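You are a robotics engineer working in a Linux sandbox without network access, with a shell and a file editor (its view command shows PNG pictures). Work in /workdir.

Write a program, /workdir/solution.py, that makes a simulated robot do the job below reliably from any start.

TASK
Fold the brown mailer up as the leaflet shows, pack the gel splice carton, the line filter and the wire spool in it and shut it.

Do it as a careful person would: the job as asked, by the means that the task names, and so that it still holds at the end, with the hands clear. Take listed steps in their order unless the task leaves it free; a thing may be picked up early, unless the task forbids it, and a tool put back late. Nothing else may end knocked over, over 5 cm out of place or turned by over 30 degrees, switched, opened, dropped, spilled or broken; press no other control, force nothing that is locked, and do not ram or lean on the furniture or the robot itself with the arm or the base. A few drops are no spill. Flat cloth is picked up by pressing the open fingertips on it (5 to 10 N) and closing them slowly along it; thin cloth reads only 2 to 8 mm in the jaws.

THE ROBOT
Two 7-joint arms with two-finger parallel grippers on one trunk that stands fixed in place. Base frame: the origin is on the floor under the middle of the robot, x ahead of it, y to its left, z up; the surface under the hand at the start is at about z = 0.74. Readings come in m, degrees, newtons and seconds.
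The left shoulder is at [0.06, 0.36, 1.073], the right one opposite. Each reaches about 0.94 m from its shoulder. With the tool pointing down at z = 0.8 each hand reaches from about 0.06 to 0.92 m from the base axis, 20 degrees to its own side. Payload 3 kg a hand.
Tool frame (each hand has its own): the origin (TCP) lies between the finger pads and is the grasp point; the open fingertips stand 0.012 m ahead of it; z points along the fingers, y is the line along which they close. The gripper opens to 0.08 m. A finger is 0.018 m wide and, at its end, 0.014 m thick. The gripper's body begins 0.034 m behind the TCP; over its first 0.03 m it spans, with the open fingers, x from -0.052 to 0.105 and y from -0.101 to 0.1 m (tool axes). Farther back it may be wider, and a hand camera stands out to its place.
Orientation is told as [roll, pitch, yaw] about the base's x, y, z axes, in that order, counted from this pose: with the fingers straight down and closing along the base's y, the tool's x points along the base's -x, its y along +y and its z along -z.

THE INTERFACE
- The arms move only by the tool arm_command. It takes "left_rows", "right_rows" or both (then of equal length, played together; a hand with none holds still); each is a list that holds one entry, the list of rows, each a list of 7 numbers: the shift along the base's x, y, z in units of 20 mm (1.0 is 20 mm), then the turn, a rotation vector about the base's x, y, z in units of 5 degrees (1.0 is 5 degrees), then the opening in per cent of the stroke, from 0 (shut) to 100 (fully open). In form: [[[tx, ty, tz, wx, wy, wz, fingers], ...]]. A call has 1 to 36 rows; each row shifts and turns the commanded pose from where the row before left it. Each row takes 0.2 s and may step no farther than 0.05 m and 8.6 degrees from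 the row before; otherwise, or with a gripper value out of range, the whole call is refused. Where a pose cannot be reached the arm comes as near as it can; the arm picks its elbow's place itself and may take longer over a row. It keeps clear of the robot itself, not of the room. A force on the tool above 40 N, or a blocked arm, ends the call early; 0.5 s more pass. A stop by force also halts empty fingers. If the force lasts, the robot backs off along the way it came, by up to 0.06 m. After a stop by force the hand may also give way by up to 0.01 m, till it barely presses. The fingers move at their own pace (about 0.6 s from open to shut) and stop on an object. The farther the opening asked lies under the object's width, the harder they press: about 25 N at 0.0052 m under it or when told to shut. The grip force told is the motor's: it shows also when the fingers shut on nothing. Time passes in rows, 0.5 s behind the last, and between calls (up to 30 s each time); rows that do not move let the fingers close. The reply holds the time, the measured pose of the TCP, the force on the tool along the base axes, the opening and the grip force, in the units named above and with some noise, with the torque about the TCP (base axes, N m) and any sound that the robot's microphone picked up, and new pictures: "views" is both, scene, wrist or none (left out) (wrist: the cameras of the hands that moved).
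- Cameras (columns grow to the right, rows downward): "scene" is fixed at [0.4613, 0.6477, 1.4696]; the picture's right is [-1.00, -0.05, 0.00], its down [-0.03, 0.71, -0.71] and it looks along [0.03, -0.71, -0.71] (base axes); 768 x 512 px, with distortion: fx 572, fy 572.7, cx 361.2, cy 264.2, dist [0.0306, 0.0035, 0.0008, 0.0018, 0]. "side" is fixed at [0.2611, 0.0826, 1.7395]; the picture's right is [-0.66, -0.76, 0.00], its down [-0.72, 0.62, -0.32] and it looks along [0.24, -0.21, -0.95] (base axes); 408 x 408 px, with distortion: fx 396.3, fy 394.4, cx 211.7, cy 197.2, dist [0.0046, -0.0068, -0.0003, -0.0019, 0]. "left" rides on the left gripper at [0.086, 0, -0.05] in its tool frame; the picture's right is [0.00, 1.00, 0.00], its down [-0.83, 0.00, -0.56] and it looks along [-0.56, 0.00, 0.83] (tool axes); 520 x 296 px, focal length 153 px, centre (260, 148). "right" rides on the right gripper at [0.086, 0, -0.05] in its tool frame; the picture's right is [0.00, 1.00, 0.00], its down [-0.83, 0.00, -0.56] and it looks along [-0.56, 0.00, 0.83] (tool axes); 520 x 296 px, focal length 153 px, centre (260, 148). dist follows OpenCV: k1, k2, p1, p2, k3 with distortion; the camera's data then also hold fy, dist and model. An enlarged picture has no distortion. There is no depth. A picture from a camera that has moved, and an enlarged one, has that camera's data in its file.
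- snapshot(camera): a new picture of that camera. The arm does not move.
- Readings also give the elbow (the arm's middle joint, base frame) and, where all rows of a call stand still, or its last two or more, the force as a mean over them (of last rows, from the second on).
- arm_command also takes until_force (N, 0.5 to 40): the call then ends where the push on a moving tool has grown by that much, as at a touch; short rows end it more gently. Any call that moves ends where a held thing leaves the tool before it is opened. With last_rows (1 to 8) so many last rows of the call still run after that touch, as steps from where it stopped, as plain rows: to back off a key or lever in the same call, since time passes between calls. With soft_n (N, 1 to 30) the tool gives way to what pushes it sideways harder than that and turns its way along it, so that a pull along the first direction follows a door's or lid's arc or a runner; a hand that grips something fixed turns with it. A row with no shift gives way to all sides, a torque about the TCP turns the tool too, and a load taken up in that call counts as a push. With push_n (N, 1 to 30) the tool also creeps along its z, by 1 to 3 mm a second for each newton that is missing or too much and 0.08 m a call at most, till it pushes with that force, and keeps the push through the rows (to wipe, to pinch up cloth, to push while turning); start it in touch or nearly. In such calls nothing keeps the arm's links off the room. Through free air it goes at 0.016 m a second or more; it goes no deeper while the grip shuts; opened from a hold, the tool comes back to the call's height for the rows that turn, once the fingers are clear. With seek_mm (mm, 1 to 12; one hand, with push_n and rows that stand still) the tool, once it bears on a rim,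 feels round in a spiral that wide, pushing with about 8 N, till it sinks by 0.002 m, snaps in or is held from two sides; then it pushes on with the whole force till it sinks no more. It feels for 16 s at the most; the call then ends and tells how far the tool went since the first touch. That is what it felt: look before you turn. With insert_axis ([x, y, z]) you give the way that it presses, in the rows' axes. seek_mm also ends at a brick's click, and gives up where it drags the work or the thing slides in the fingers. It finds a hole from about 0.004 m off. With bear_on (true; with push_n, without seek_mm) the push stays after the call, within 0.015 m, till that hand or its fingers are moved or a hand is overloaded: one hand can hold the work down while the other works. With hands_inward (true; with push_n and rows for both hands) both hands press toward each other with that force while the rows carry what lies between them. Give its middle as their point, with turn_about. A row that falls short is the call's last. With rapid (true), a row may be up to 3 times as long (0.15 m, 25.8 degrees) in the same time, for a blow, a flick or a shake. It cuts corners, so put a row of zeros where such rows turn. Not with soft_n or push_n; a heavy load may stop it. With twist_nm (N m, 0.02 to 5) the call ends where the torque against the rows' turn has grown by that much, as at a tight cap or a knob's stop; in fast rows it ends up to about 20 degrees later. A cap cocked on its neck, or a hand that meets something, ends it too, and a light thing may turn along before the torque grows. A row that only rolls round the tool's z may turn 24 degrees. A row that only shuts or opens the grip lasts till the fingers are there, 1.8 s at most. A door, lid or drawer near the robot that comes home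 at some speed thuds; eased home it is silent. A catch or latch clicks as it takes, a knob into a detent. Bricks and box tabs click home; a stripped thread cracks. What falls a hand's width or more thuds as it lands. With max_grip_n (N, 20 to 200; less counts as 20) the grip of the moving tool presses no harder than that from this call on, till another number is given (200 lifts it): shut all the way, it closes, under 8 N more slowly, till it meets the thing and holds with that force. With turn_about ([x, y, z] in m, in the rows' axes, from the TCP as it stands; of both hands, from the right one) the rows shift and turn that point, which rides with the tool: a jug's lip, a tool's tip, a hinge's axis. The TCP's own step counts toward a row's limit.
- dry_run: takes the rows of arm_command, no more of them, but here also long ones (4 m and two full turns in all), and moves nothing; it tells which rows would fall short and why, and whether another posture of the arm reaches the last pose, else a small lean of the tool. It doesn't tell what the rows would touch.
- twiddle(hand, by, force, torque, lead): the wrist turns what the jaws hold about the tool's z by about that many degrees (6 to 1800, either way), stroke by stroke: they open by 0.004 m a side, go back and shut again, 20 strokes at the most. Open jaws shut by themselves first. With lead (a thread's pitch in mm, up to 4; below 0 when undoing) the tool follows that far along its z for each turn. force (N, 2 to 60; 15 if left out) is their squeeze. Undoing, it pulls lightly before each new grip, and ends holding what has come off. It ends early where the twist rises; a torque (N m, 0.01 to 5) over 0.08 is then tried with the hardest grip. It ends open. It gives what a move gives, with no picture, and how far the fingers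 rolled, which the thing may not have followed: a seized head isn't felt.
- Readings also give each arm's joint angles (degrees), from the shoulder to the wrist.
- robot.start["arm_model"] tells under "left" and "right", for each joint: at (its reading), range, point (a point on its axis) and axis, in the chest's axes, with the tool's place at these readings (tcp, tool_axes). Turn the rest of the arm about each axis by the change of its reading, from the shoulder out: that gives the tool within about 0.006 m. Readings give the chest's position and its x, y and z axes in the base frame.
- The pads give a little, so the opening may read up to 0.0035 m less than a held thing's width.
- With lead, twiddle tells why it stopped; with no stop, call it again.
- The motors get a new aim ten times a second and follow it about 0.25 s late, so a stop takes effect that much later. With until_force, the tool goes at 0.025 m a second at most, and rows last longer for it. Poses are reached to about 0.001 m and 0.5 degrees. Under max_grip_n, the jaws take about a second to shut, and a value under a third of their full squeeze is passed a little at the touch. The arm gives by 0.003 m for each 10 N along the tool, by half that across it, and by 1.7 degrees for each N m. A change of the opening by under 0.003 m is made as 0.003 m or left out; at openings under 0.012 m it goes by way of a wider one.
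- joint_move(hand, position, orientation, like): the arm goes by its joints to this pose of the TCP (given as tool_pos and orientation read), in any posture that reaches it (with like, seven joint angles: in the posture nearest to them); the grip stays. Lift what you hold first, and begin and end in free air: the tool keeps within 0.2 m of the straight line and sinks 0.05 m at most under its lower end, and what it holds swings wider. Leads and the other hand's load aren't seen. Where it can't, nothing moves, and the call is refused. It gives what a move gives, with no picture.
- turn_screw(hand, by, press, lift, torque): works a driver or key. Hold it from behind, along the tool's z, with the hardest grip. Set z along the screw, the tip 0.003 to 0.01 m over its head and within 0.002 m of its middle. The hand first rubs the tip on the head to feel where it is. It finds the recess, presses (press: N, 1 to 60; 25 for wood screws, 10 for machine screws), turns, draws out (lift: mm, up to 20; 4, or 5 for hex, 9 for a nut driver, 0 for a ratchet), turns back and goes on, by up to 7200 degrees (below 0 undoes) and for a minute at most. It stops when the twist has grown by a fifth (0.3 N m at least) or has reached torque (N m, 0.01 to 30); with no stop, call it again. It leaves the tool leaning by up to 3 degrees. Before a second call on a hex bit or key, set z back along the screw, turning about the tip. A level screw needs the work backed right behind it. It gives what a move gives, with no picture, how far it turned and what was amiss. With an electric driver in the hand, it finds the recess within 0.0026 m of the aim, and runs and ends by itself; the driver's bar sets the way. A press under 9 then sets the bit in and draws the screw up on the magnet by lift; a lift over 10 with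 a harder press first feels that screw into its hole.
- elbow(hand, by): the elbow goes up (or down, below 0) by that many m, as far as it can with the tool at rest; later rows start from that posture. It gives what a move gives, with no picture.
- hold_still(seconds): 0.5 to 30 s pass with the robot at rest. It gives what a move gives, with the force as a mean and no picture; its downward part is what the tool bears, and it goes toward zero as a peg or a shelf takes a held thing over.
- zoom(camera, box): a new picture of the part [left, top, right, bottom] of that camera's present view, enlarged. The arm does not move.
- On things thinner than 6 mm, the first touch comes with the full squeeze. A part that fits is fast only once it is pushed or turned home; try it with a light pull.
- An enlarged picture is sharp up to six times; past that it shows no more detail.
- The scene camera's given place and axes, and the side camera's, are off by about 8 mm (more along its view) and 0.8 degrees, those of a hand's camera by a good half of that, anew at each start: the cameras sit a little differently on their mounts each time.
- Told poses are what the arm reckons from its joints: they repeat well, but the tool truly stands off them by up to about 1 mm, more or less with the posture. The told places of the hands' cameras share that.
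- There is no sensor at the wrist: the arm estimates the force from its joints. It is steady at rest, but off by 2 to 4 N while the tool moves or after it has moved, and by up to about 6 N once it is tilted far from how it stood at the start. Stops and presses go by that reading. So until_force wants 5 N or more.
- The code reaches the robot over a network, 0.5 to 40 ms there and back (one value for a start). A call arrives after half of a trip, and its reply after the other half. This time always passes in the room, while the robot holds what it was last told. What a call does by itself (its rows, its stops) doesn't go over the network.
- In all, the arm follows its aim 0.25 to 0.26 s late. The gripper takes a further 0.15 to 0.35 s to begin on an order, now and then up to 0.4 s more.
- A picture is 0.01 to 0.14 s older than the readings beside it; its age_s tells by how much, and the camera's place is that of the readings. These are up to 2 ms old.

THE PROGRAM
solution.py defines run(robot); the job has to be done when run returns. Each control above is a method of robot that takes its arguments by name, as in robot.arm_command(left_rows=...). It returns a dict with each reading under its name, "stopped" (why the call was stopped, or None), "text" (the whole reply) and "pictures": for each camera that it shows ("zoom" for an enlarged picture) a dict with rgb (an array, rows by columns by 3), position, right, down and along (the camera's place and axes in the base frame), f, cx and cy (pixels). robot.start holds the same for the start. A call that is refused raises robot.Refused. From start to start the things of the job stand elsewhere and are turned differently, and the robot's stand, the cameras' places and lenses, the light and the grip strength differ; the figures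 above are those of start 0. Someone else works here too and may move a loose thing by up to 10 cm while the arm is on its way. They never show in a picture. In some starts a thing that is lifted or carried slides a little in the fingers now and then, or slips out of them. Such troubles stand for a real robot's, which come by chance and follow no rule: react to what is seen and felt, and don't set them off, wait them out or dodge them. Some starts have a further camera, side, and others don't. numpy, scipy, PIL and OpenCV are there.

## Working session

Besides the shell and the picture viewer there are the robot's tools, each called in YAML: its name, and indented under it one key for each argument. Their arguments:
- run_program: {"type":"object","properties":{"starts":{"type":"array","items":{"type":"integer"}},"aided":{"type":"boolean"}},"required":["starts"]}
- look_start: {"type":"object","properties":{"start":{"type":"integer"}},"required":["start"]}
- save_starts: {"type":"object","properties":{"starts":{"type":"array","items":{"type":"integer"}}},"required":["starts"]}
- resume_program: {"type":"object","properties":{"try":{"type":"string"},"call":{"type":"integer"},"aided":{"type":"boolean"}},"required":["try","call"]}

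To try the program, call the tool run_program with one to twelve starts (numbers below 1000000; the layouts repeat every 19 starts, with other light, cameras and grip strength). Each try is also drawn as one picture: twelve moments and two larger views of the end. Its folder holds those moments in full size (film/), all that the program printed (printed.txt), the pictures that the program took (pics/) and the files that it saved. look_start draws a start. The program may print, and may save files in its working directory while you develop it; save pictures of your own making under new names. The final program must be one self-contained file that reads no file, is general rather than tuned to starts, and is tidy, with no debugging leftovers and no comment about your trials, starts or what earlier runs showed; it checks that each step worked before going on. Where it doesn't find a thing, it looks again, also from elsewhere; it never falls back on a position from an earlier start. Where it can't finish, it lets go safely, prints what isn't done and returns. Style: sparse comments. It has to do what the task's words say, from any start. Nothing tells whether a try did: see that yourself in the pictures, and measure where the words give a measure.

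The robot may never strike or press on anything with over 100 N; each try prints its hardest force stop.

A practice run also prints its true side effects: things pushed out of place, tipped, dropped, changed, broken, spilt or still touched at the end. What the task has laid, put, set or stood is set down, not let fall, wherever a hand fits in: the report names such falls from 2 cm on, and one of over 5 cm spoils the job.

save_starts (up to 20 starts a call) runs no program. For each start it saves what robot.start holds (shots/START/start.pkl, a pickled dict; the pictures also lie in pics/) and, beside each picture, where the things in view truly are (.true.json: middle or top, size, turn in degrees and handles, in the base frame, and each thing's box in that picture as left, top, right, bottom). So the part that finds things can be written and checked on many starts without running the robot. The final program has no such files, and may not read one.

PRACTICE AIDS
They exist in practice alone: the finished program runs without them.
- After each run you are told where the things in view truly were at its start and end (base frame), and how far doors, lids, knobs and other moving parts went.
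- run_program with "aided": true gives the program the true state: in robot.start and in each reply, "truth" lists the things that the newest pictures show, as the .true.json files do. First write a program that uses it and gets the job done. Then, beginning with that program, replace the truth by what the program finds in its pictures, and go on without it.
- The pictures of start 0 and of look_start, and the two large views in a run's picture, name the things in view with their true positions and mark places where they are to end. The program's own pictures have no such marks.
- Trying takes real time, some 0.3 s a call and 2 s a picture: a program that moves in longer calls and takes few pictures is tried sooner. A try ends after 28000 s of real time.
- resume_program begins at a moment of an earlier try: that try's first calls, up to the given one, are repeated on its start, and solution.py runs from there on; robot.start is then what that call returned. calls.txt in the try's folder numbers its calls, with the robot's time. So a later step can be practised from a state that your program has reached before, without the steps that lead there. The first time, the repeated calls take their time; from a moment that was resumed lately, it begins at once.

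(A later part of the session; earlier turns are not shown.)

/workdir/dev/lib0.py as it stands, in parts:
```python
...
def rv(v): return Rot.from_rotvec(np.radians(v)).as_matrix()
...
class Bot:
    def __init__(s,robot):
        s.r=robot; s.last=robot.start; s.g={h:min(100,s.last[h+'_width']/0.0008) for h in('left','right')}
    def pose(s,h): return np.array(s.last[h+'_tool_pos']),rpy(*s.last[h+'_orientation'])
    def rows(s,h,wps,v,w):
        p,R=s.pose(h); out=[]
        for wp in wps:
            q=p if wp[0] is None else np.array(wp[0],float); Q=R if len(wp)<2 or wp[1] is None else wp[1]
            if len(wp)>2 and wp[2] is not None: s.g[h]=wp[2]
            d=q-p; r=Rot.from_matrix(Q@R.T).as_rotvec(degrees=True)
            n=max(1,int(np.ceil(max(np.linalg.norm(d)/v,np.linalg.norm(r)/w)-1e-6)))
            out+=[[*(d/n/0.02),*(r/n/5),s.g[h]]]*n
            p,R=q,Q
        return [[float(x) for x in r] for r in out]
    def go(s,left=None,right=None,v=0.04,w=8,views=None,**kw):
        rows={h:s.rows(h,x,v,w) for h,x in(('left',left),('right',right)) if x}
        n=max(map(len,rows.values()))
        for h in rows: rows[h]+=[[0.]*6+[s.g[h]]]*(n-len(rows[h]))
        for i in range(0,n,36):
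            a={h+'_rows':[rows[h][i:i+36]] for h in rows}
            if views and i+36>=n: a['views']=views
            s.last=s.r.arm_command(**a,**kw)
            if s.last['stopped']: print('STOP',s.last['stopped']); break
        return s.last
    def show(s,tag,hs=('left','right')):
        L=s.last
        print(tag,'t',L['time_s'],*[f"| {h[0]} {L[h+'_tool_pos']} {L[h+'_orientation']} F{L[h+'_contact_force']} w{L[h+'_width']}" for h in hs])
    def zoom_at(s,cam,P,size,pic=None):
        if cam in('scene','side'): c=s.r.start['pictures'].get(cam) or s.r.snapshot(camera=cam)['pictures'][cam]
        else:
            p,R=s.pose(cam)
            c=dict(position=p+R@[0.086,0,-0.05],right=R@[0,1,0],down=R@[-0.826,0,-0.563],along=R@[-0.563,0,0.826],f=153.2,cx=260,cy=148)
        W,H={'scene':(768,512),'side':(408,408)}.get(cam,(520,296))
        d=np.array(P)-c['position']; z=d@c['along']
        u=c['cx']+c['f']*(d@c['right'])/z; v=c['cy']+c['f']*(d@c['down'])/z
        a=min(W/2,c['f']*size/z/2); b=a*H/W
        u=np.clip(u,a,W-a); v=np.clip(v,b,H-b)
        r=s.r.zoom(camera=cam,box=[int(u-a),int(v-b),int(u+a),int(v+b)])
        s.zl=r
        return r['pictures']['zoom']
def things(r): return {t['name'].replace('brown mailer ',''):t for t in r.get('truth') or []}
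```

run_program:
  starts: [4]
  aided: true

```text
start 4: the program ran to its end; ended at 18 s after 24 calls; force stops 0; side effects: none; picture: runs/004_start4/film.png
truly, at the start (base frame, m): brown mailer middle [0.464, 0.012, 0.741], turned -88.0 degrees; gel splice carton middle [0.421, -0.313, 0.748], turned -17.0 degrees; brown mailer inside top [0.468, 0.012, 0.743], turned -88.0 degrees; line filter middle [0.62, -0.296, 0.749], turned -141.0 degrees; wire spool middle [0.692, 0.205, 0.748], turned -13.0 degrees; brown mailer left lid wing middle [0.629, 0.118, 0.741], turned to 0.0 degrees (shut 90.0, open 0.0); brown mailer left back ear middle [0.544, 0.122, 0.741], turned to 0.0 degrees (shut 90.0, open 0.0); brown mailer right inner wall middle [0.469, -0.183, 0.741], turned to -0.0 degrees (shut 90.0, open 0.0); brown mailer left inner wall middle [0.458, 0.207, 0.741], turned to -0.0 degrees (shut 90.0, open 0.0); brown mailer left wall top middle [0.459, 0.171, 0.741], turned to -0.0 degrees (shut 90.0, open 0.0); brown mailer lid middle [0.632, 0.017, 0.741], turned to -0.0 degrees (shut 90.0, open 0.0); leaflet middle [0.918, 0.078, 0.873], turned -87.0 degrees; brown mailer left outer wall middle [0.46, 0.134, 0.741], turned to -0.0 degrees (shut 90.0, open 0.0); brown mailer tuck flap middle [0.712, 0.019, 0.741], turned to -0.0 degrees (shut 90.0, open 0.0); brown mailer right wall top middle [0.468, -0.147, 0.741], turned to -0.0 degrees (shut 90.0, open 0.0); splice tray middle [0.685, 0.475, 0.745], turned -1.0 degrees
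truly, at the end (base frame, m): brown mailer middle [0.464, 0.012, 0.741], turned -88.0 degrees; gel splice carton middle [0.421, -0.313, 0.748], turned -17.0 degrees; brown mailer inside top [0.468, 0.012, 0.743], turned -88.0 degrees; line filter middle [0.62, -0.296, 0.749], turned -141.0 degrees; wire spool middle [0.692, 0.205, 0.748], turned -13.0 degrees; brown mailer right outer wall middle [0.467, -0.11, 0.741], turned to -0.0 degrees (shut 90.0, open 0.0); brown mailer right wall top middle [0.468, -0.147, 0.741], turned to -0.0 degrees (shut 90.0, open 0.0); brown mailer right front ear middle [0.383, -0.098, 0.741], turned to -0.0 degrees (shut 90.0, open 0.0); brown mailer right inner wall middle [0.469, -0.183, 0.741], turned to -0.0 degrees (shut 90.0, open 0.0); brown mailer right back ear middle [0.55, -0.093, 0.741], turned to 0.0 degrees (shut 90.0, open 0.0); brown mailer front wall middle [0.379, 0.009, 0.741], turned to 0.0 degrees (shut 90.0, open 0.0); brown mailer left inner wall middle [0.458, 0.207, 0.741], turned to -0.0 degrees (shut 90.0, open 0.0); brown mailer left wall top middle [0.459, 0.171, 0.741], turned to -0.0 degrees (shut 90.0, open 0.0); brown mailer left outer wall middle [0.46, 0.134, 0.741], turned to -0.0 degrees (shut 90.0, open 0.0); brown mailer back wall middle [0.549, 0.014, 0.741], turned to -0.0 degrees (shut 90.0, open 0.0); brown mailer left front ear middle [0.377, 0.117, 0.741], turned to -0.0 degrees (shut 90.0, open 0.0)
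truly, parts that move: brown mailer left lid wing turns from 90 (shut) to 0 (open) degrees: 0 at the start, 0 to 0 on the way, 0 at the end; brown mailer left back ear turns from 90 (shut) to 0 (open) degrees: 0 at the start, 0 to 0 on the way, 0 at the end; brown mailer right inner wall turns from 90 (shut) to 0 (open) degrees: -0 at the start, -0 to -0 on the way, -0 at the end; brown mailer left inner wall turns from 90 (shut) to 0 (open) degrees: -0 at the start, -0 to -0 on the way, -0 at the end; brown mailer left wall top turns from 90 (shut) to 0 (open) degrees: -0 at the start, -0 to -0 on the way, -0 at the end; brown mailer lid turns from 90 (shut) to 0 (open) degrees: -0 at the start, -0 to -0 on the way, -0 at the end; brown mailer left outer wall turns from 90 (shut) to 0 (open) degrees: -0 at the start, -0 to -0 on the way, -0 at the end; brown mailer tuck flap turns from 90 (shut) to 0 (open) degrees: -0 at the start, -0 to -0 on the way, -0 at the end
truth in motion reply ['brown mailer', 'gel splice carton', 'inside', 'line filter', 'wire spool', 'back wall', 'right back ear', 'left back ear', 'front wall', 'right outer wall', 'left outer wall', 'lid', 'right front ear', 'right wall top', 'left front ear', 'right lid wing']
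a t 3.4 | l [0.4504, 0.3498, 1.0994] [0.0, 0.1, 0.1] F[-0.5, -0.2, -1.2] w0.0801 | r [0.5004, 0.0108, 1.0004] [0.0, 34.0, -0.1] F[-0.2, -2.6, 1.3] w0.0801
truth in zoom ['brown mailer', 'gel splice carton', 'inside', 'line filter', 'wire spool', 'back wall', 'right back ear', 'left back ear', 'front wall', 'right outer wall', 'left outer wall', 'lid', 'right front ear', 'right wall top', 'left front ear', 'right lid wing']
b t 6.5 | l [0.4505, 0.1598, 0.9306] [-0.1, -0.2, -90.4] F[0.0, -1.6, 0.6] w0.0801 | r [0.45, -0.1001, 0.9001] [-0.2, 0.1, 0.2] F[-1.2, 0.0, 0.4] w0.0801
c t 8.4 | l [0.4498, 0.1996, 0.9498] [-0.3, -49.8, -89.6] F[-0.4, -1.4, -0.5] w0.0801 | r [0.4501, -0.1002, 0.9001] [-0.2, 0.1, 0.2] F[-0.6, 0.1, 0.8] w0.0801
d t 10.7 | r [0.4495, -0.0993, 0.8991] [0.0, -0.4, -0.3] F[-0.1, -0.1, -0.6] w0.0801
d t 12.2 | r [0.4498, -0.0998, 0.9005] [0.2, 0.3, 0.2] F[-0.9, 0.2, 0.4] w0.0
d t 16.0 | r [0.4497, -0.0997, 0.9] [0.0, -0.2, 89.8] F[0.2, -1.0, -0.7] w0.0
d t 17.5 | r [0.4503, -0.1008, 0.9005] [-0.2, 0.2, 90.1] F[-1.6, 0.1, -0.2] w0.0801
```

```bash
cd /workdir; ls runs/004*/ runs/004*/pics | grep -v json
```

```text
runs/004_start4/:
blank.pkl
calls.txt
film
film.png
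grip.pkl
pics
printed.txt
solution.py

runs/004_start4/pics:
000_left.png
000_right.png
000_scene.png
000_side.png
001_left.png
001_right.png
002_zoom.png
003_zoom.png
004_zoom.png
005_zoom.png
006_zoom.png
007_zoom.png
008_zoom.png
009_zoom.png
010_zoom.png
013_left.png
015_zoom.png
016_zoom.png
019_zoom.png
020_zoom.png
022_zoom.png
023_zoom.png
026_zoom.png
027_zoom.png
```

```bash
cd /workdir; cat > dev/v1.py <<'E'
import pickle,numpy as np,cv2
pics,T=pickle.load(open('runs/004_start4/blank.pkl','rb'))
c=np.array([0.464,0.012]); a=np.radians(-88.3)
ex=np.array([np.cos(a),np.sin(a),0]); ey=np.array([-np.sin(a),np.cos(a),0])
S=3
X,Y=np.meshgrid(np.arange(-250*S,250*S)/S/1000,np.arange(290*S,-130*S,-1)/S/1000)
P=np.r_[c,0.743]+X[...,None]*ex+Y[...,None]*ey
acc=np.zeros(X.shape+(3,));w=np.zeros(X.shape)
for p in pics:
    d=P-p['position']; z=d@p['along']
    u=(p['cx']+p['f']*(d@p['right'])/z-.5).astype('f4'); v=(p['cy']+p['f']*(d@p['down'])/z-.5).astype('f4')
    m=(u>1)&(u<518)&(v>1)&(v<294)
    acc+=cv2.remap(p['rgb'],u,v,cv2.INTER_LINEAR)*m[...,None]; w+=m
im=(acc/np.maximum(w,1)[...,None]).astype('u1')[...,::-1].copy()
for x in range(-240,250,20):
    cv2.putText(im,str(x),((x+250)*S-14,12),0,0.4,(0,0,255)); 
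    for y in range(-120,290,20): cv2.circle(im,((x+250)*S,(290-y)*S),1,(0,0,255),-1)
for y in range(-120,290,20): cv2.putText(im,str(y),(0,(290-y)*S+4),0,0.4,(0,0,255))
cv2.imwrite('out/a.png',im); pickle.dump(acc/np.maximum(w,1)[...,None],open('out/ortho.pkl','wb'))
g=pickle.load(open('runs/004_start4/grip.pkl','rb'))
I=[x[0]['rgb'][::-1,::-1,::-1] for x in g]
cv2.imwrite('out/b.png',np.vstack([np.hstack(I[i:i+2]) for i in range(0,8,2)]))
E
python3 dev/v1.py
```

```text
(no output)
```

View /workdir/out/a.png

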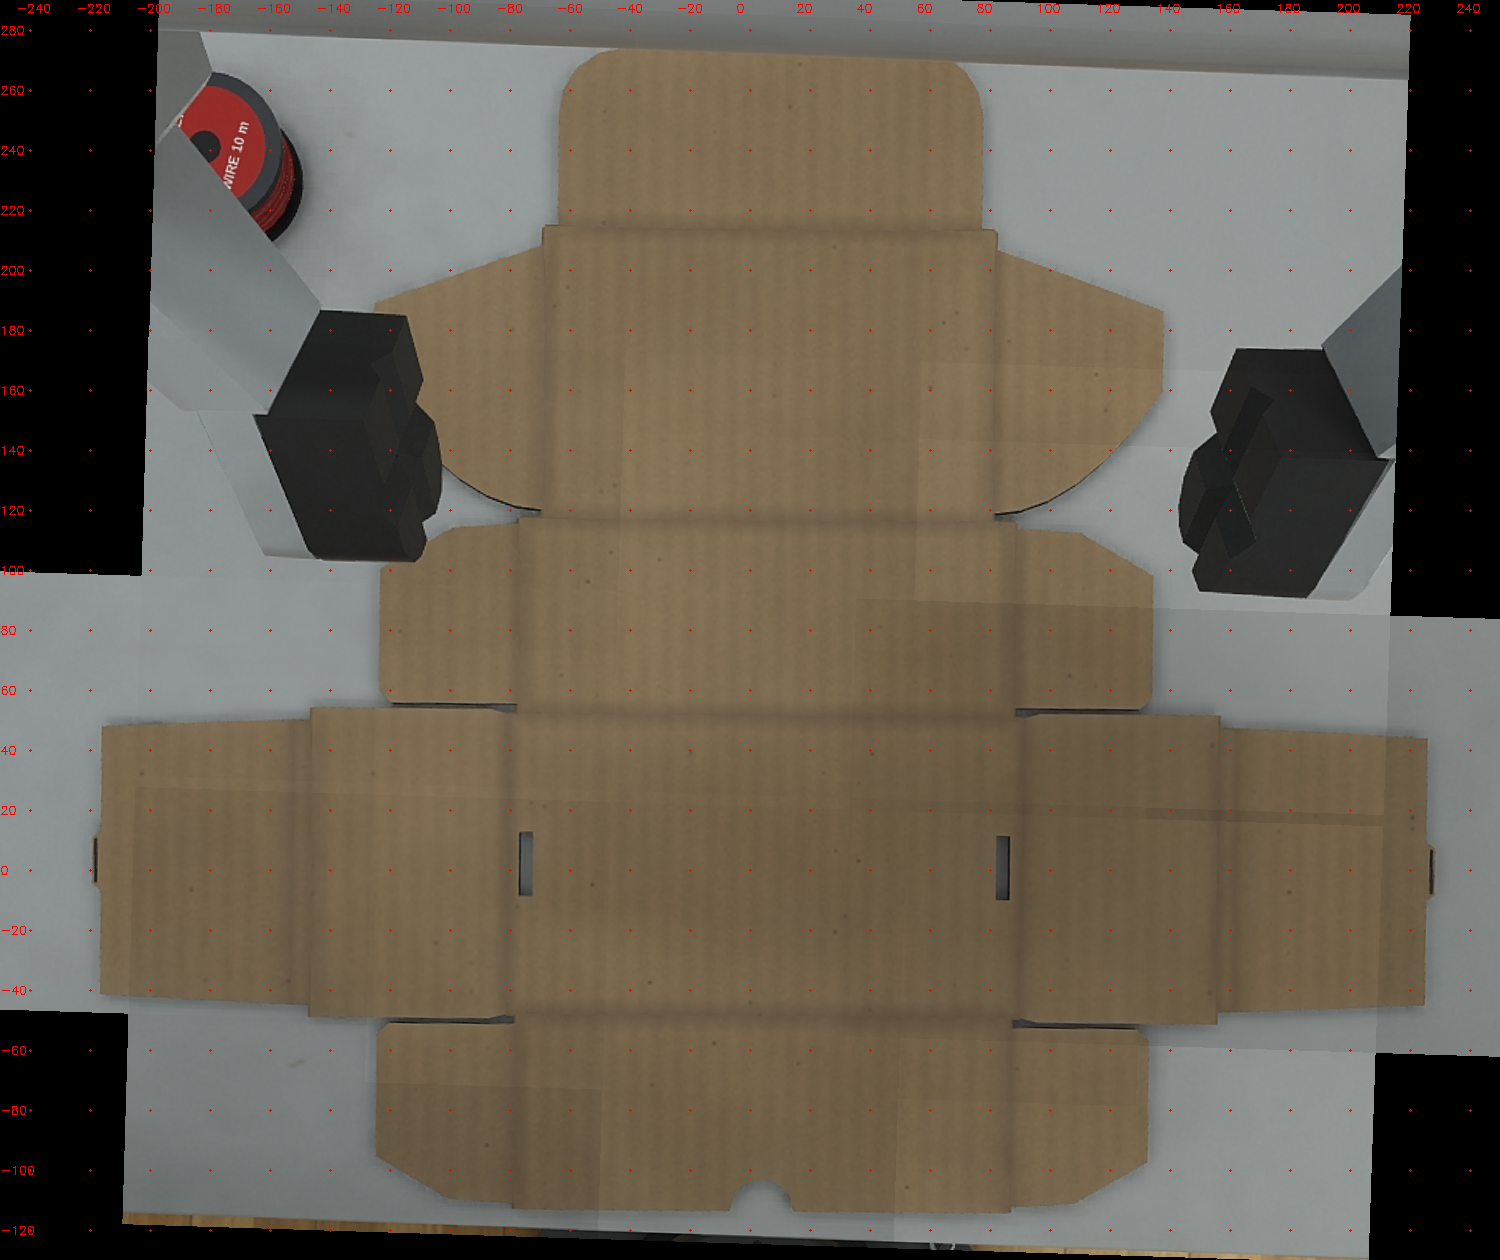

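View /workdir/out/b.png

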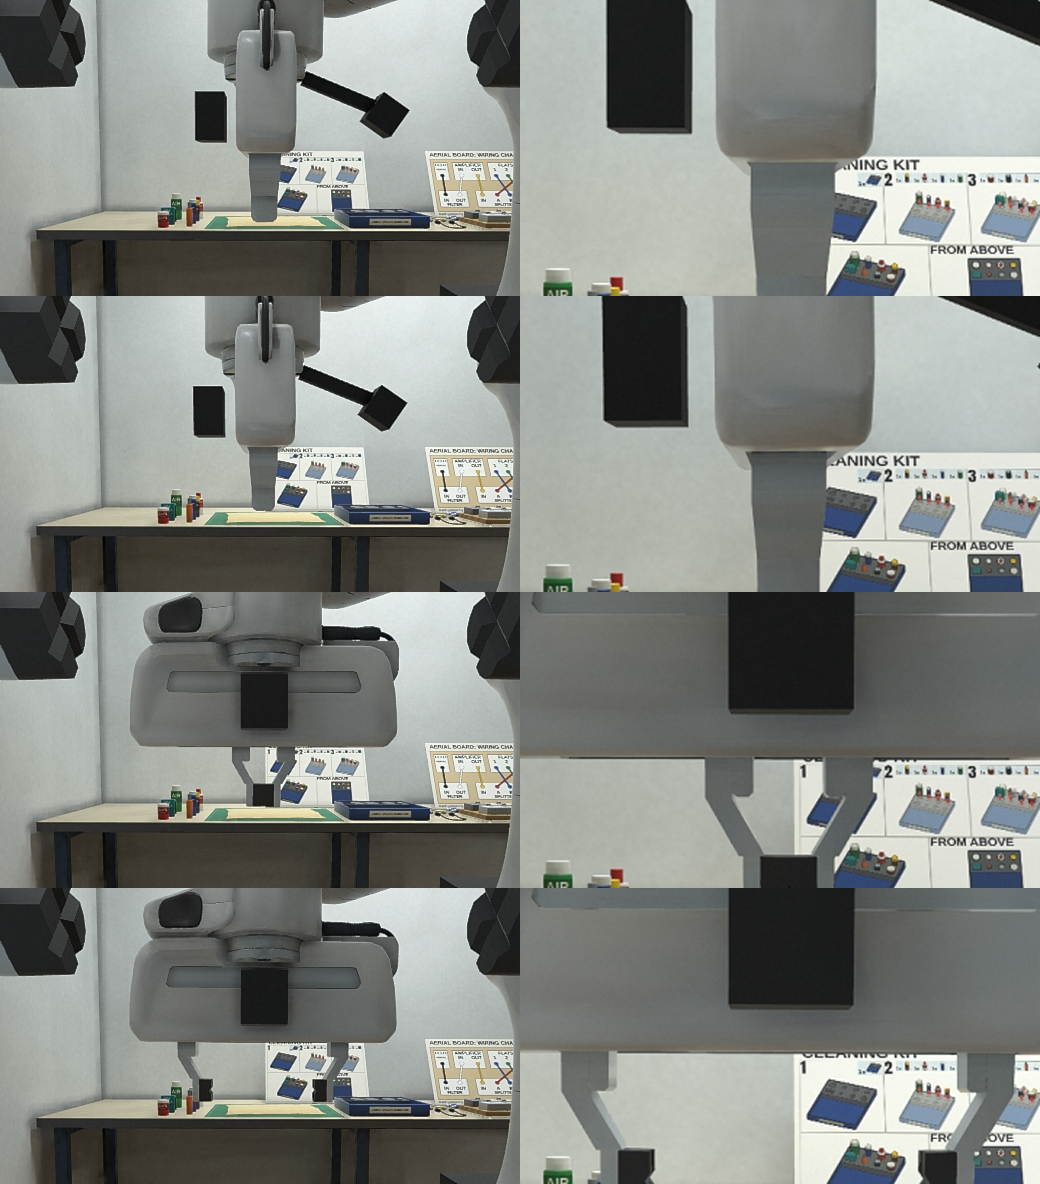

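```bash
cd /workdir; cat >> dev/lib0.py <<'E'
def unit(v): v=np.array(v,float); return v/np.linalg.norm(v)
class Frame:
    def __init__(s,c,yaw,z=0.74):
        s.o=np.array([c[0],c[1],z]); s.R=rv([0,0,yaw])
    def p(s,x,y,z): return s.o+s.R@np.array([x,y,z])/1000
    def loc(s,P): return np.round(s.R.T@(np.array(P)-s.o)*1000,1)
    def ori(s,cam,lean=0,roll=0):
        # cam: heading of the camera side (deg, 0 = +x); lean>0 tips the body toward the camera side; roll about tool x
        return s.R@rv([0,0,cam])@rv([0,lean,0])@rv([roll,0,0])@np.diag([1.,-1,-1])
    def at(s,P,R,tip=(0,0,12),g=None): return (s.p(*P)-R@np.array(tip)/1000,R,g)
def mailer_frame(T):
    m=T['brown mailer']; c=np.array(m['centre'][:2]); a=m['yaw']
    if 'tuck flap' in T and abs(T['lid']['now'] if 'lid' in T else 0)<1 and abs(T['back wall']['now'] if 'back wall' in T else 0)<1 and abs(T['tuck flap']['now'])<1:
        d=np.array(T['tuck flap']['centre'][:2])-c; a=np.degrees(np.arctan2(d[1],d[0]))-90
    return Frame(c,a)
def short(n): return ''.join(w[0] for w in n.split()).upper() if ' ' in n else n
def state(r,F=None):
    T=things(r); m=T.get('brown mailer')
    s=' '.join(f"{short(n)}={t['now']:.0f}" for n,t in sorted(T.items()) if 'now' in t and abs(t['now'])>0.6)
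    if m: s+=f" | box {F.loc(m['centre']) if F else m['centre']} yaw {m['yaw']} tilt {m['tilt']}"
    return s
E
cat > dev/e2.py <<'E'
def run(robot):
    b=Bot(robot); T=things(robot.start); F=mailer_frame(T)
    RL=F.ori(89,22); RR=F.ori(-90,0)
    b.go(left=[F.at((-120,45,200),F.ori(180),g=0),F.at((0,45,100),RL),F.at((0,45,15),RL)],right=[F.at((40,-135,150),RR,g=0),F.at((40,-135,10),RR)])
    b.show('a')
    b.go(left=[F.at((0,45,-5),RL)],until_force=8); b.show('b',['left']); print(F.loc(b.pose('left')[0]))
    b.go(right=[F.at((40,-135,-5),RR)],until_force=5); b.show('c'); print(F.loc(b.pose('right')[0]))
    b.go(left=[(None,)]*5,push_n=12,bear_on=True); b.show('d')
    b.go(right=[F.at((40,-135,0.5),RR)]); b.show('e')
    b.go(right=[F.at((40,-125.5,0.5),RR)],v=0.003); b.show('f')
    def arc(a,r): return (40,-51.5-r*np.cos(np.radians(a)),1.5+r*np.sin(np.radians(a)))
    def look(tag):
        b.zoom_at('scene',F.p(0,-60,30),0.35); b.show(tag,['right']); print('   ',state(b.zl,F))
    look('touch')
    b.go(right=[F.at(arc(a,64.7),RR,tip=(-9,0,12)) for a in (0,3,6,9,12,15)]); look('15')
    b.go(right=[F.at(arc(a,64.7),RR,tip=(-9,0,12)) for a in (20,25,30)]); look('30')
    b.go(right=[F.at(arc(a,62),RR,tip=(-9,0,12)) for a in (35,40,45)]); look('45')
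E
cat dev/lib0.py dev/e2.py > solution.py; cat > dev/sheet.py <<'E'
import sys,glob,cv2,numpy as np,os
# sheet.py run-number [pattern] [cols] [width] [first] [last]
a=sys.argv[1:]+[None]*6
d=sorted(glob.glob('/workdir/runs/*'))[-1] if a[0] in(None,'-') else glob.glob(f'/workdir/runs/{int(a[0]):03d}_*')[0]
pat=a[1] or 'zoom'; cols=int(a[2] or 3); W=int(a[3] or 480)
f=sorted(glob.glob(f'{d}/pics/*{pat}*.png')) if pat!='film' else sorted(glob.glob(f'{d}/film/*.png'))
f=f[int(a[4] or 0):int(a[5]) if a[5] else None]
I=[]
for x in f:
    im=cv2.imread(x); H=W*2//3; s=min(W/im.shape[1],H/im.shape[0]); im=cv2.resize(im,None,fx=s,fy=s,interpolation=cv2.INTER_AREA)
    c=np.zeros((H,W,3),'u1'); c[:im.shape[0],:im.shape[1]]=im[:H,:W]
    cv2.putText(c,os.path.basename(x)[:-4],(3,14),0,0.5,(0,255,255),1); I.append(c)
while len(I)%cols: I.append(I[0]*0)
cv2.imwrite('/workdir/out/s.png',np.vstack([np.hstack(I[i:i+cols]) for i in range(0,len(I),cols)])); print(d,len(f))
E
```

```text
(no output)
```

run_program:
  starts: [4]
  aided: true

```text
start 4: the program ran to its end; ended at 16 s after 13 calls; force stops 0; side effects: mailer is still touched; picture: runs/005_start4/film.png
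truly, at the start (base frame, m): brown mailer middle [0.464, 0.012, 0.741], turned -88.0 degrees; gel splice carton middle [0.421, -0.313, 0.748], turned -17.0 degrees; brown mailer inside top [0.468, 0.012, 0.743], turned -88.0 degrees; line filter middle [0.62, -0.296, 0.749], turned -141.0 degrees; wire spool middle [0.692, 0.205, 0.748], turned -13.0 degrees; brown mailer left lid wing middle [0.629, 0.118, 0.741], turned to 0.0 degrees (shut 90.0, open 0.0); brown mailer left back ear middle [0.544, 0.122, 0.741], turned to 0.0 degrees (shut 90.0, open 0.0); brown mailer right inner wall middle [0.469, -0.183, 0.741], turned to -0.0 degrees (shut 90.0, open 0.0); brown mailer left inner wall middle [0.458, 0.207, 0.741], turned to -0.0 degrees (shut 90.0, open 0.0); brown mailer left wall top middle [0.459, 0.171, 0.741], turned to -0.0 degrees (shut 90.0, open 0.0); brown mailer lid middle [0.632, 0.017, 0.741], turned to -0.0 degrees (shut 90.0, open 0.0); leaflet middle [0.918, 0.078, 0.873], turned -87.0 degrees; brown mailer left outer wall middle [0.46, 0.134, 0.741], turned to -0.0 degrees (shut 90.0, open 0.0); brown mailer tuck flap middle [0.712, 0.019, 0.741], turned to -0.0 degrees (shut 90.0, open 0.0); brown mailer right wall top middle [0.468, -0.147, 0.741], turned to -0.0 degrees (shut 90.0, open 0.0); splice tray middle [0.685, 0.475, 0.745], turned -1.0 degrees
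truly, at the end (base frame, m): brown mailer middle [0.477, 0.013, 0.746], turned -87.0 degrees; gel splice carton middle [0.421, -0.313, 0.748], turned -17.0 degrees; brown mailer inside top [0.481, 0.014, 0.747], turned -87.0 degrees; line filter middle [0.62, -0.296, 0.749], turned -141.0 degrees; wire spool middle [0.692, 0.205, 0.748], turned -13.0 degrees; brown mailer back wall middle [0.561, 0.018, 0.741], turned to 4.5 degrees (shut 90.0, open 0.0); brown mailer front wall middle [0.397, 0.01, 0.768], turned to 28.4 degrees (shut 90.0, open 0.0); brown mailer right front ear middle [0.404, -0.098, 0.767], turned to 0.0 degrees (shut 90.0, open 0.0); brown mailer right back ear middle [0.565, -0.09, 0.742], turned to 0.1 degrees (shut 90.0, open 0.0); brown mailer left back ear middle [0.555, 0.125, 0.742], turned to 0.1 degrees (shut 90.0, open 0.0); brown mailer lid middle [0.645, 0.022, 0.742], turned to 0.0 degrees (shut 90.0, open 0.0); brown mailer right outer wall middle [0.483, -0.108, 0.746], turned to 1.2 degrees (shut 90.0, open 0.0); brown mailer left outer wall middle [0.471, 0.135, 0.746], turned to 1.2 degrees (shut 90.0, open 0.0); brown mailer left front ear middle [0.393, 0.117, 0.767], turned to 0.0 degrees (shut 90.0, open 0.0); brown mailer right lid wing middle [0.649, -0.08, 0.742], turned to 0.0 degrees (shut 90.0, open 0.0); brown mailer right wall top middle [0.484, -0.145, 0.747], turned to -0.0 degrees (shut 90.0, open 0.0)
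truly, parts that move: brown mailer left lid wing turns from 90 (shut) to 0 (open) degrees: 0 at the start, 0 to 0 on the way, 0 at the end; brown mailer left back ear turns from 90 (shut) to 0 (open) degrees: 0 at the start, 0 to 0.1 on the way, 0.1 at the end; brown mailer right inner wall turns from 90 (shut) to 0 (open) degrees: -0 at the start, -0 to -0 on the way, -0 at the end; brown mailer left inner wall turns from 90 (shut) to 0 (open) degrees: -0 at the start, -0 to -0 on the way, -0 at the end; brown mailer left wall top turns from 90 (shut) to 0 (open) degrees: -0 at the start, -0 to -0 on the way, -0 at the end; brown mailer lid turns from 90 (shut) to 0 (open) degrees: -0 at the start, -0 to 0.1 on the way, 0 at the end; brown mailer left outer wall turns from 90 (shut) to 0 (open) degrees: -0 at the start, -0 to 1.2 on the way, 1.2 at the end; brown mailer tuck flap turns from 90 (shut) to 0 (open) degrees: -0 at the start, -0 to -0 on the way, -0 at the end
a t 5.9 | l [0.5138, 0.0122, 0.767] [0.0, -22.1, -179.6] F[0.2, -1.0, 0.8] w0.0 | r [0.3306, -0.0327, 0.7617] [0.0, 0.0, 1.3] F[-0.8, -1.4, 0.8] w0.0
STOP stopped in row 1 (left hand): the force on the tool changed by as much as was asked; the commanded pose now lies on the row's line, as far along as the tool got
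b t 7.2 | l [0.5138, 0.0135, 0.7574] [0.0, -22.1, -179.5] F[0.0, -0.9, 0.6] w0.0
[-0.1 49.8 17.4]
STOP stopped in row 1 (right hand): the force on the tool changed by as much as was asked; the commanded pose now lies on the row's line, as far along as the tool got
c t 8.5 | l [0.5137, 0.0133, 0.7574] [0.0, -22.1, -179.5] F[-0.4, -1.2, 0.5] w0.0 | r [0.3303, -0.0323, 0.7526] [0.0, 0.1, 1.2] F[-0.2, -0.1, 2.1] w0.0
[  40.5 -134.9   12.6]
d t 10.0 | l [0.5136, 0.0133, 0.7571] [0.0, -21.8, -179.5] F[0.0, 1.1, 13.0] w0.0 | r [0.3302, -0.0322, 0.7526] [0.0, 0.0, 1.3] F[0.0, 0.3, 1.3] w0.0
e t 10.7 | l [0.5136, 0.0133, 0.7571] [0.0, -21.8, -179.5] F[0.1, 1.1, 13.0] w0.0 | r [0.3301, -0.0322, 0.7527] [0.0, 0.0, 1.8] F[-0.2, 0.0, 1.6] w0.0
f t 12.0 | l [0.5137, 0.0133, 0.7571] [0.0, -21.8, -179.5] F[0.2, 1.0, 13.1] w0.0 | r [0.3388, -0.0313, 0.7524] [0.0, 0.1, 1.8] F[-5.0, -0.7, 4.3] w0.0
touch t 12.0 | r [0.3388, -0.0313, 0.7524] [0.0, 0.1, 1.8] F[-5.0, -0.7, 4.3] w0.0
     | box [ 1. -0.  2.] yaw -88.0 tilt 0
15 t 13.8 | r [0.3405, -0.0316, 0.7689] [-0.1, 0.1, 1.5] F[-6.5, -0.6, -1.0] w0.0
    BW=5 FW=2 | box [1. 1. 6.] yaw -88.0 tilt 5
30 t 14.9 | r [0.3462, -0.0321, 0.7854] [-0.3, 0.3, 1.7] F[-14.7, -5.3, -0.4] w0.0
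    BW=9 FW=6 LOW=1 ROW=1 | box [1.1 5.  9. ] yaw -88.0 tilt 9
45 t 16.1 | r [0.3625, -0.03, 0.7979] [0.3, 0.0, 1.8] F[-9.9, -3.6, 2.2] w0.0
    BW=4 FW=28 LOW=1 ROW=1 | box [-0.6 13.   6. ] yaw -87.0 tilt 5
```

```bash
cd /workdir; python3 dev/sheet.py - zoom 2 600
```

```text
/workdir/runs/005_start4 4
```

View /workdir/out/s.png

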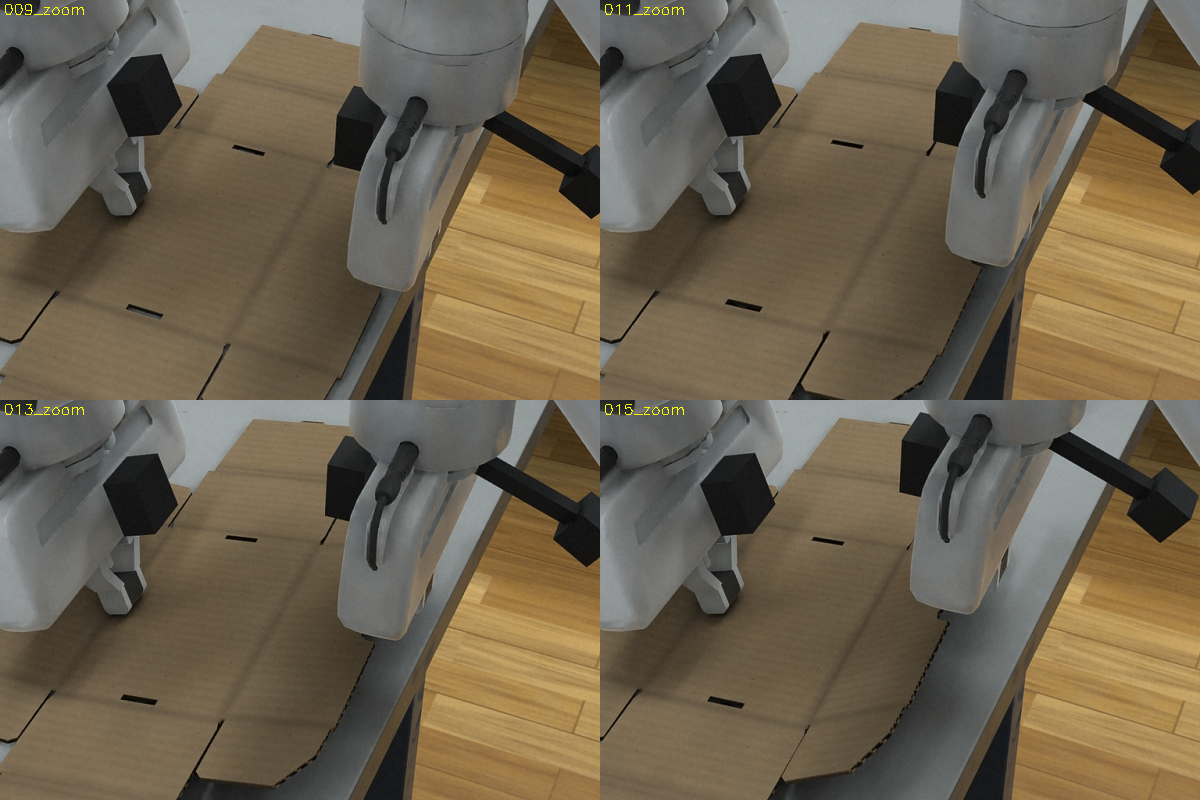

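```bash
cd /workdir; python3 - <<'E'
s=open('dev/lib0.py').read()
s=s.replace("""for h in('left','right')}
    def pose""","""for h in('left','right')}
        s.cmd={h:s.pose(h) for h in('left','right')}
    def pose""")
s=s.replace("p,R=s.pose(h); out=[]","p,R=s.cmd[h]; out=[]")
s=s.replace("            p,R=q,Q\n","            p,R=q,Q\n        s.cmd[h]=(p,R)\n")
s=s.replace("""            if s.last['stopped']: print('STOP',s.last['stopped']); break
""","""            if s.last['stopped'] or 'push_n' in kw:
                if s.last['stopped']: print('STOP',s.last['stopped'][:70])
                for h in rows:
                    p,R=s.pose(h); f=np.array(s.last[h+'_contact_force']); z=R[:,2]
                    s.cmd[h]=(p-0.00015*(f+z*(z@f)),R)
                break
            for l in s.last['text'].split('\\n'):
                if 'sound' in l or 'hear' in l or 'short' in l: print('   !!',l[:200])
""")
open('dev/lib0.py','w').write(s)
E
cat > dev/e3.py <<'E'
def run(robot):
    b=Bot(robot); T=things(robot.start); F=mailer_frame(T)
    RL=F.ori(180,22); RR=F.ori(0,0); RR2=F.ori(0,15)
    b.go(left=[F.at((-120,5,200),F.ori(180),g=0),F.at((-45,5,100),RL),F.at((-45,5,12),RL)],right=[F.at((45,-140,150),RR,g=0),F.at((45,-140,0.8),RR)])
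    b.go(left=[(None,)]*8,push_n=15,bear_on=True); b.show('d')
    b.go(right=[F.at((45,-130.5,0.8),RR)],v=0.003); b.show('f')
    def arc(a,r,x=45): return (x,-51.5-r*np.cos(np.radians(a)),1.5+r*np.sin(np.radians(a)))
    def look(tag):
        b.zoom_at('scene',F.p(0,-40,40),0.4); print(tag,b.last['right_contact_force'],F.loc(b.pose('right')[0]),state(b.zl,F))
    look('touch')
    tip=(0,14,12) if (RR[:,1]@F.R[:,1])>0 else (0,-14,12)
    b.go(right=[F.at(arc(a,64.7),RR,tip=tip) for a in (0,3,6,9,12,15,20,25,30)]); look('30')
    b.go(right=[F.at(arc(a,r),RR,tip=tip) for a,r in ((30,68),(25,66),(20,62),(30,58),(45,58))]); look('45')
    b.go(right=[F.at(arc(a,58),RR,tip=tip) for a in (35,25,15,8)]); look('rel')
    for top in (70,90,110):
        b.go(right=[F.at(arc(a,58),RR,tip=tip) for a in range(20,top+1,10)]); look(top)
        b.go(right=[F.at(arc(a,58),RR,tip=tip) for a in range(top,9,-10)]); look('rel')
E
cat dev/lib0.py dev/e3.py > solution.py
```

```text
(no output)
```

run_program:
  starts: [4]
  aided: true

```text
start 4: the program ran to its end; ended at 25 s after 22 calls; force stops 1, the hardest at 44 N; side effects: mailer is still touched; picture: runs/006_start4/film.png
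truly, at the start (base frame, m): brown mailer middle [0.464, 0.012, 0.741], turned -88.0 degrees; gel splice carton middle [0.421, -0.313, 0.748], turned -17.0 degrees; brown mailer inside top [0.468, 0.012, 0.743], turned -88.0 degrees; line filter middle [0.62, -0.296, 0.749], turned -141.0 degrees; wire spool middle [0.692, 0.205, 0.748], turned -13.0 degrees; brown mailer left lid wing middle [0.629, 0.118, 0.741], turned to 0.0 degrees (shut 90.0, open 0.0); brown mailer left back ear middle [0.544, 0.122, 0.741], turned to 0.0 degrees (shut 90.0, open 0.0); brown mailer right inner wall middle [0.469, -0.183, 0.741], turned to -0.0 degrees (shut 90.0, open 0.0); brown mailer left inner wall middle [0.458, 0.207, 0.741], turned to -0.0 degrees (shut 90.0, open 0.0); brown mailer left wall top middle [0.459, 0.171, 0.741], turned to -0.0 degrees (shut 90.0, open 0.0); brown mailer lid middle [0.632, 0.017, 0.741], turned to -0.0 degrees (shut 90.0, open 0.0); leaflet middle [0.918, 0.078, 0.873], turned -87.0 degrees; brown mailer left outer wall middle [0.46, 0.134, 0.741], turned to -0.0 degrees (shut 90.0, open 0.0); brown mailer tuck flap middle [0.712, 0.019, 0.741], turned to -0.0 degrees (shut 90.0, open 0.0); brown mailer right wall top middle [0.468, -0.147, 0.741], turned to -0.0 degrees (shut 90.0, open 0.0); splice tray middle [0.685, 0.475, 0.745], turned -1.0 degrees
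truly, at the end (base frame, m): brown mailer middle [0.466, 0.01, 0.741], turned -88.0 degrees; gel splice carton middle [0.421, -0.313, 0.748], turned -17.0 degrees; brown mailer inside top [0.47, 0.01, 0.743], turned -88.0 degrees; line filter middle [0.62, -0.296, 0.749], turned -141.0 degrees; wire spool middle [0.692, 0.205, 0.748], turned -13.0 degrees; brown mailer left outer wall middle [0.462, 0.132, 0.742], turned to 0.0 degrees (shut 90.0, open 0.0); brown mailer back wall middle [0.551, 0.013, 0.741], turned to 0.0 degrees (shut 90.0, open 0.0); brown mailer left back ear middle [0.546, 0.121, 0.742], turned to 0.0 degrees (shut 90.0, open 0.0); brown mailer front wall middle [0.381, 0.008, 0.742], turned to 0.5 degrees (shut 90.0, open 0.0); brown mailer left front ear middle [0.379, 0.115, 0.742], turned to 0.0 degrees (shut 90.0, open 0.0); brown mailer left wall top middle [0.461, 0.169, 0.742], turned to -0.0 degrees (shut 90.0, open 0.0); brown mailer right front ear middle [0.386, -0.1, 0.742], turned to -0.0 degrees (shut 90.0, open 0.0); brown mailer left inner wall middle [0.46, 0.205, 0.742], turned to -0.0 degrees (shut 90.0, open 0.0); brown mailer right outer wall middle [0.47, -0.112, 0.742], turned to 0.0 degrees (shut 90.0, open 0.0); brown mailer lid middle [0.634, 0.016, 0.741], turned to -0.0 degrees (shut 90.0, open 0.0); brown mailer left lid wing middle [0.63, 0.117, 0.742], turned to 0.0 degrees (shut 90.0, open 0.0)
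truly, parts that move: brown mailer left lid wing turns from 90 (shut) to 0 (open) degrees: 0 at the start, 0 to 0 on the way, 0 at the end; brown mailer left back ear turns from 90 (shut) to 0 (open) degrees: 0 at the start, 0 to 0 on the way, 0 at the end; brown mailer right inner wall turns from 90 (shut) to 0 (open) degrees: -0 at the start, -0 to -0 on the way, -0 at the end; brown mailer left inner wall turns from 90 (shut) to 0 (open) degrees: -0 at the start, -0 to -0 on the way, -0 at the end; brown mailer left wall top turns from 90 (shut) to 0 (open) degrees: -0 at the start, -0 to -0 on the way, -0 at the end; brown mailer lid turns from 90 (shut) to 0 (open) degrees: -0 at the start, -0 to -0 on the way, -0 at the end; brown mailer left outer wall turns from 90 (shut) to 0 (open) degrees: -0 at the start, -0 to -0 on the way, 0 at the end; brown mailer tuck flap turns from 90 (shut) to 0 (open) degrees: -0 at the start, -0 to -0 on the way, -0 at the end
d t 6.5 | l [0.4684, 0.0583, 0.7571] [0.2, -21.9, -88.6] F[-3.5, 3.4, 15.6] w0.0 | r [0.3254, -0.0374, 0.753] [-0.2, 0.1, 91.4] F[-0.7, 0.3, 0.1] w0.0
f t 7.8 | l [0.4685, 0.0582, 0.7571] [0.2, -21.9, -88.6] F[-2.8, 2.6, 14.8] w0.0 | r [0.3347, -0.0364, 0.7529] [-0.2, 0.1, 91.5] F[-3.8, 0.9, 0.9] w0.0
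touch [-3.8, 0.9, 0.9] [  44.7 -130.6   12.9]  | box [ 1. -0.  1.] yaw -88.0 tilt 0
   !! right hand out of reach, approached as far as the arm can: row 8 (row 8: the arm would meet the other arm; short by 0.004 m and 0.0 degrees)
30 [0.1, -0.3, -0.7] [  45.6 -124.8   37.8]  | box [1. 1. 1.] yaw -88.0 tilt 0
   !! right hand out of reach, approached as far as the arm can: row 4 (row 4: the arm would meet the other arm; short by 0.008 m and 0.0 degrees)
45 [-2.2, -1.1, 0.7] [  45.3 -125.4   28.5]  | box [1. 1. 1.] yaw -88.0 tilt 0
STOP stopped in row 4 (right hand): the force on the tool passed its limit 
rel [0.0, -0.6, 0.8] [  45.4 -137.    12.6]  | box [1. 1. 1.] yaw -88.0 tilt 0
   !! right hand out of reach, approached as far as the arm can: row 1 (row 1: the arm would meet the other arm; short by 0.006 m and 0.0 degrees)
70 [-0.6, -0.8, -0.4] [  45.4 -123.4   28.5]  | box [1. 1. 1.] yaw -88.0 tilt 0
rel [-0.5, -0.5, 1.2] [  45.4 -160.2  -16.3]  | box [1. 1. 1.] yaw -88.0 tilt 0
   !! right hand out of reach, approached as far as the arm can: row 7 (row 7: the arm would meet the other arm; short by 0.01 m and 0.0 degrees)
90 [-1.4, -1.4, -0.1] [  45.6 -122.6   28.7]  | box [1. 1. 1.] yaw -88.0 tilt 0
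rel [0.0, -0.3, 1.2] [  46.4 -180.4  -19.3]  | box [1.1 2.  1. ] yaw -88.0 tilt 0
   !! right hand out of reach, approached as far as the arm can: row 9 (row 9: the arm would meet the other arm; short by 0.01 m and 0.0 degrees)
110 [-1.4, -2.0, -0.4] [  45.6 -123.3   28.3]  | box [2.1 1.9 1. ] yaw -88.0 tilt 0
rel [0.2, 0.1, 1.5] [  46.2 -200.6  -16.5]  | box [2.1 1.9 1. ] yaw -88.0 tilt 0
```

```bash
cd /workdir; python3 dev/sheet.py - zoom 4 400
```

```text
/workdir/runs/006_start4 10
```

View /workdir/out/s.png

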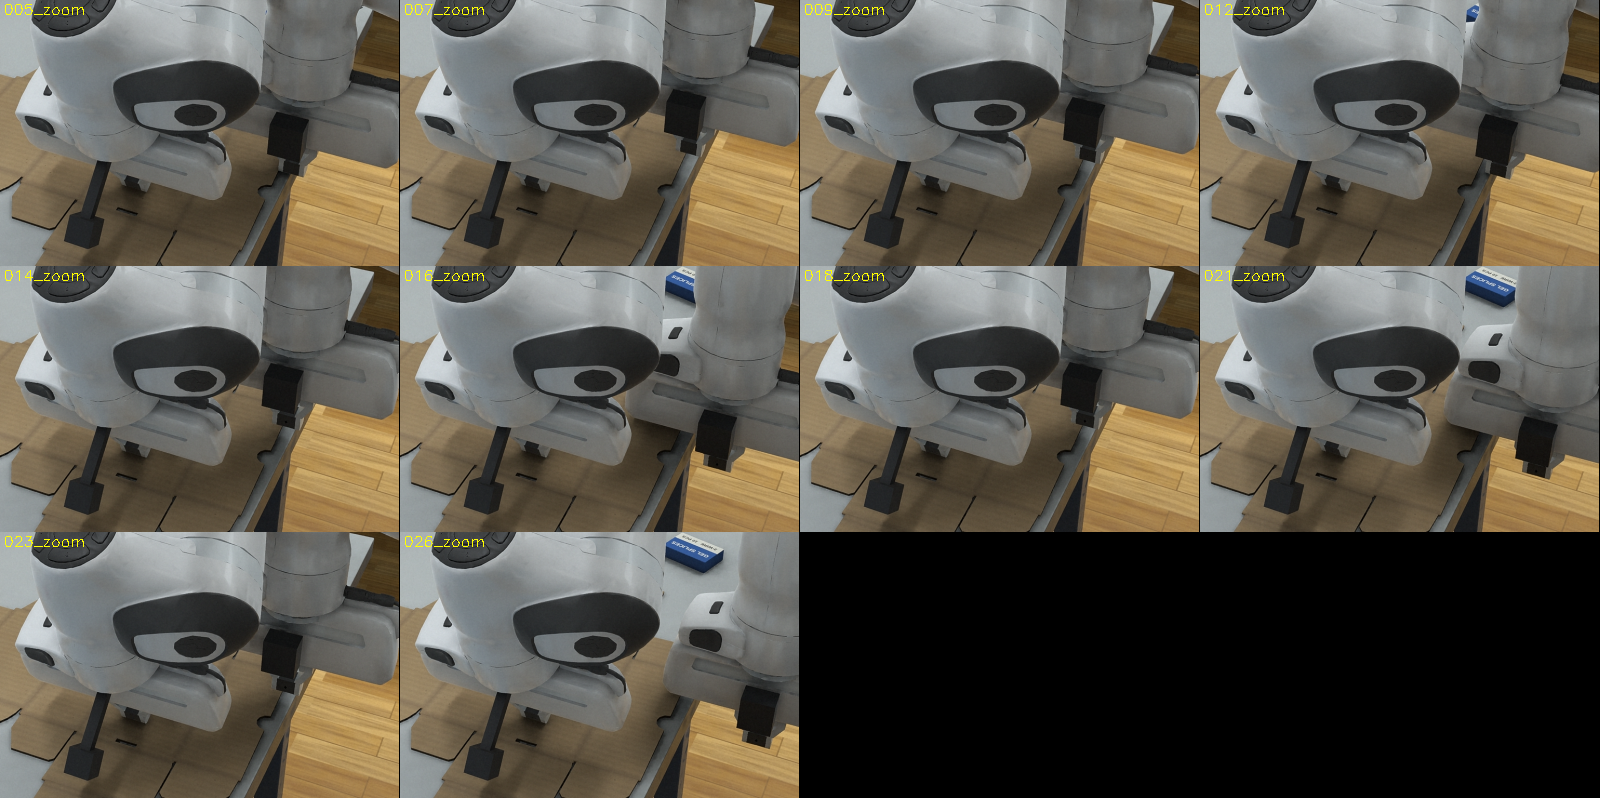

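```bash
cd /workdir; python3 - <<'E'
s=open('dev/lib0.py').read()
a=s.index("            if s.last['stopped'] or 'push_n'"); e=s.index("        return s.last")
s=s[:a]+"""            bad='out of reach' in s.last['text']
            for l in s.last['text'].split('\\n'):
                if any(k in l for k in('sound','hear','short','click','thud')): print('   !!',l[:160])
            if s.last['stopped'] or 'push_n' in kw or bad:
                if s.last['stopped']: print('STOP',s.last['stopped'][:70])
                for h in rows:
                    p,R=s.pose(h); f=np.array(s.last[h+'_contact_force']); z=R[:,2]
                    s.cmd[h]=(p-0.00015*(f+z*(z@f)),R)
                break
"""+s[e:]
open('dev/lib0.py','w').write(s)
E
cat > dev/e3.py <<'E'
def run(robot):
    b=Bot(robot); T=things(robot.start); F=mailer_frame(T)
    RL=F.ori(89,24); RR=F.ori(-90,0)
    b.go(left=[F.at((-120,15,200),F.ori(180),g=0),F.at((0,15,100),RL),F.at((0,15,12),RL)],right=[F.at((35,-135,150),RR,g=0),F.at((35,-135,0.8),RR)])
    b.go(left=[(None,)]*8,push_n=20,bear_on=True); b.show('d')
    b.go(right=[F.at((35,-125,0.8),RR)],v=0.003); b.show('f')
    def arc(a,r,x=35): return (x,-51.5-r*np.cos(np.radians(a)),1.5+r*np.sin(np.radians(a)))
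    def look(tag):
        b.zoom_at('scene',F.p(0,-40,40),0.4); print(tag,b.last['right_contact_force'],F.loc(b.pose('right')[0]),state(b.zl,F))
    def P(a,r,lean): return F.at(arc(a,r),F.ori(-90,lean),tip=(-9,0,12))
    b.go(right=[P(a,64.5,0) for a in (0,3,6,9,12,15,20)]); look('20')
    b.go(right=[P(a,64.5,a-20) for a in (25,30,35,40)]); look('40')
    b.go(right=[P(a,r,20) for a,r in ((38,67),(34,66),(30,60),(40,58),(45,58))]); look('45')
    b.go(right=[P(a,58,20) for a in (35,25,15,10)]); look('rel')
    for top in (70,90,110):
        b.go(right=[P(a,58,min(a,60)) for a in range(20,top+1,10)]); look(top)
        b.go(right=[P(a,58,min(a,60)) for a in range(top,19,-10)]); look('rel')
E
cat dev/lib0.py dev/e3.py > solution.py
```

```text
(no output)
```

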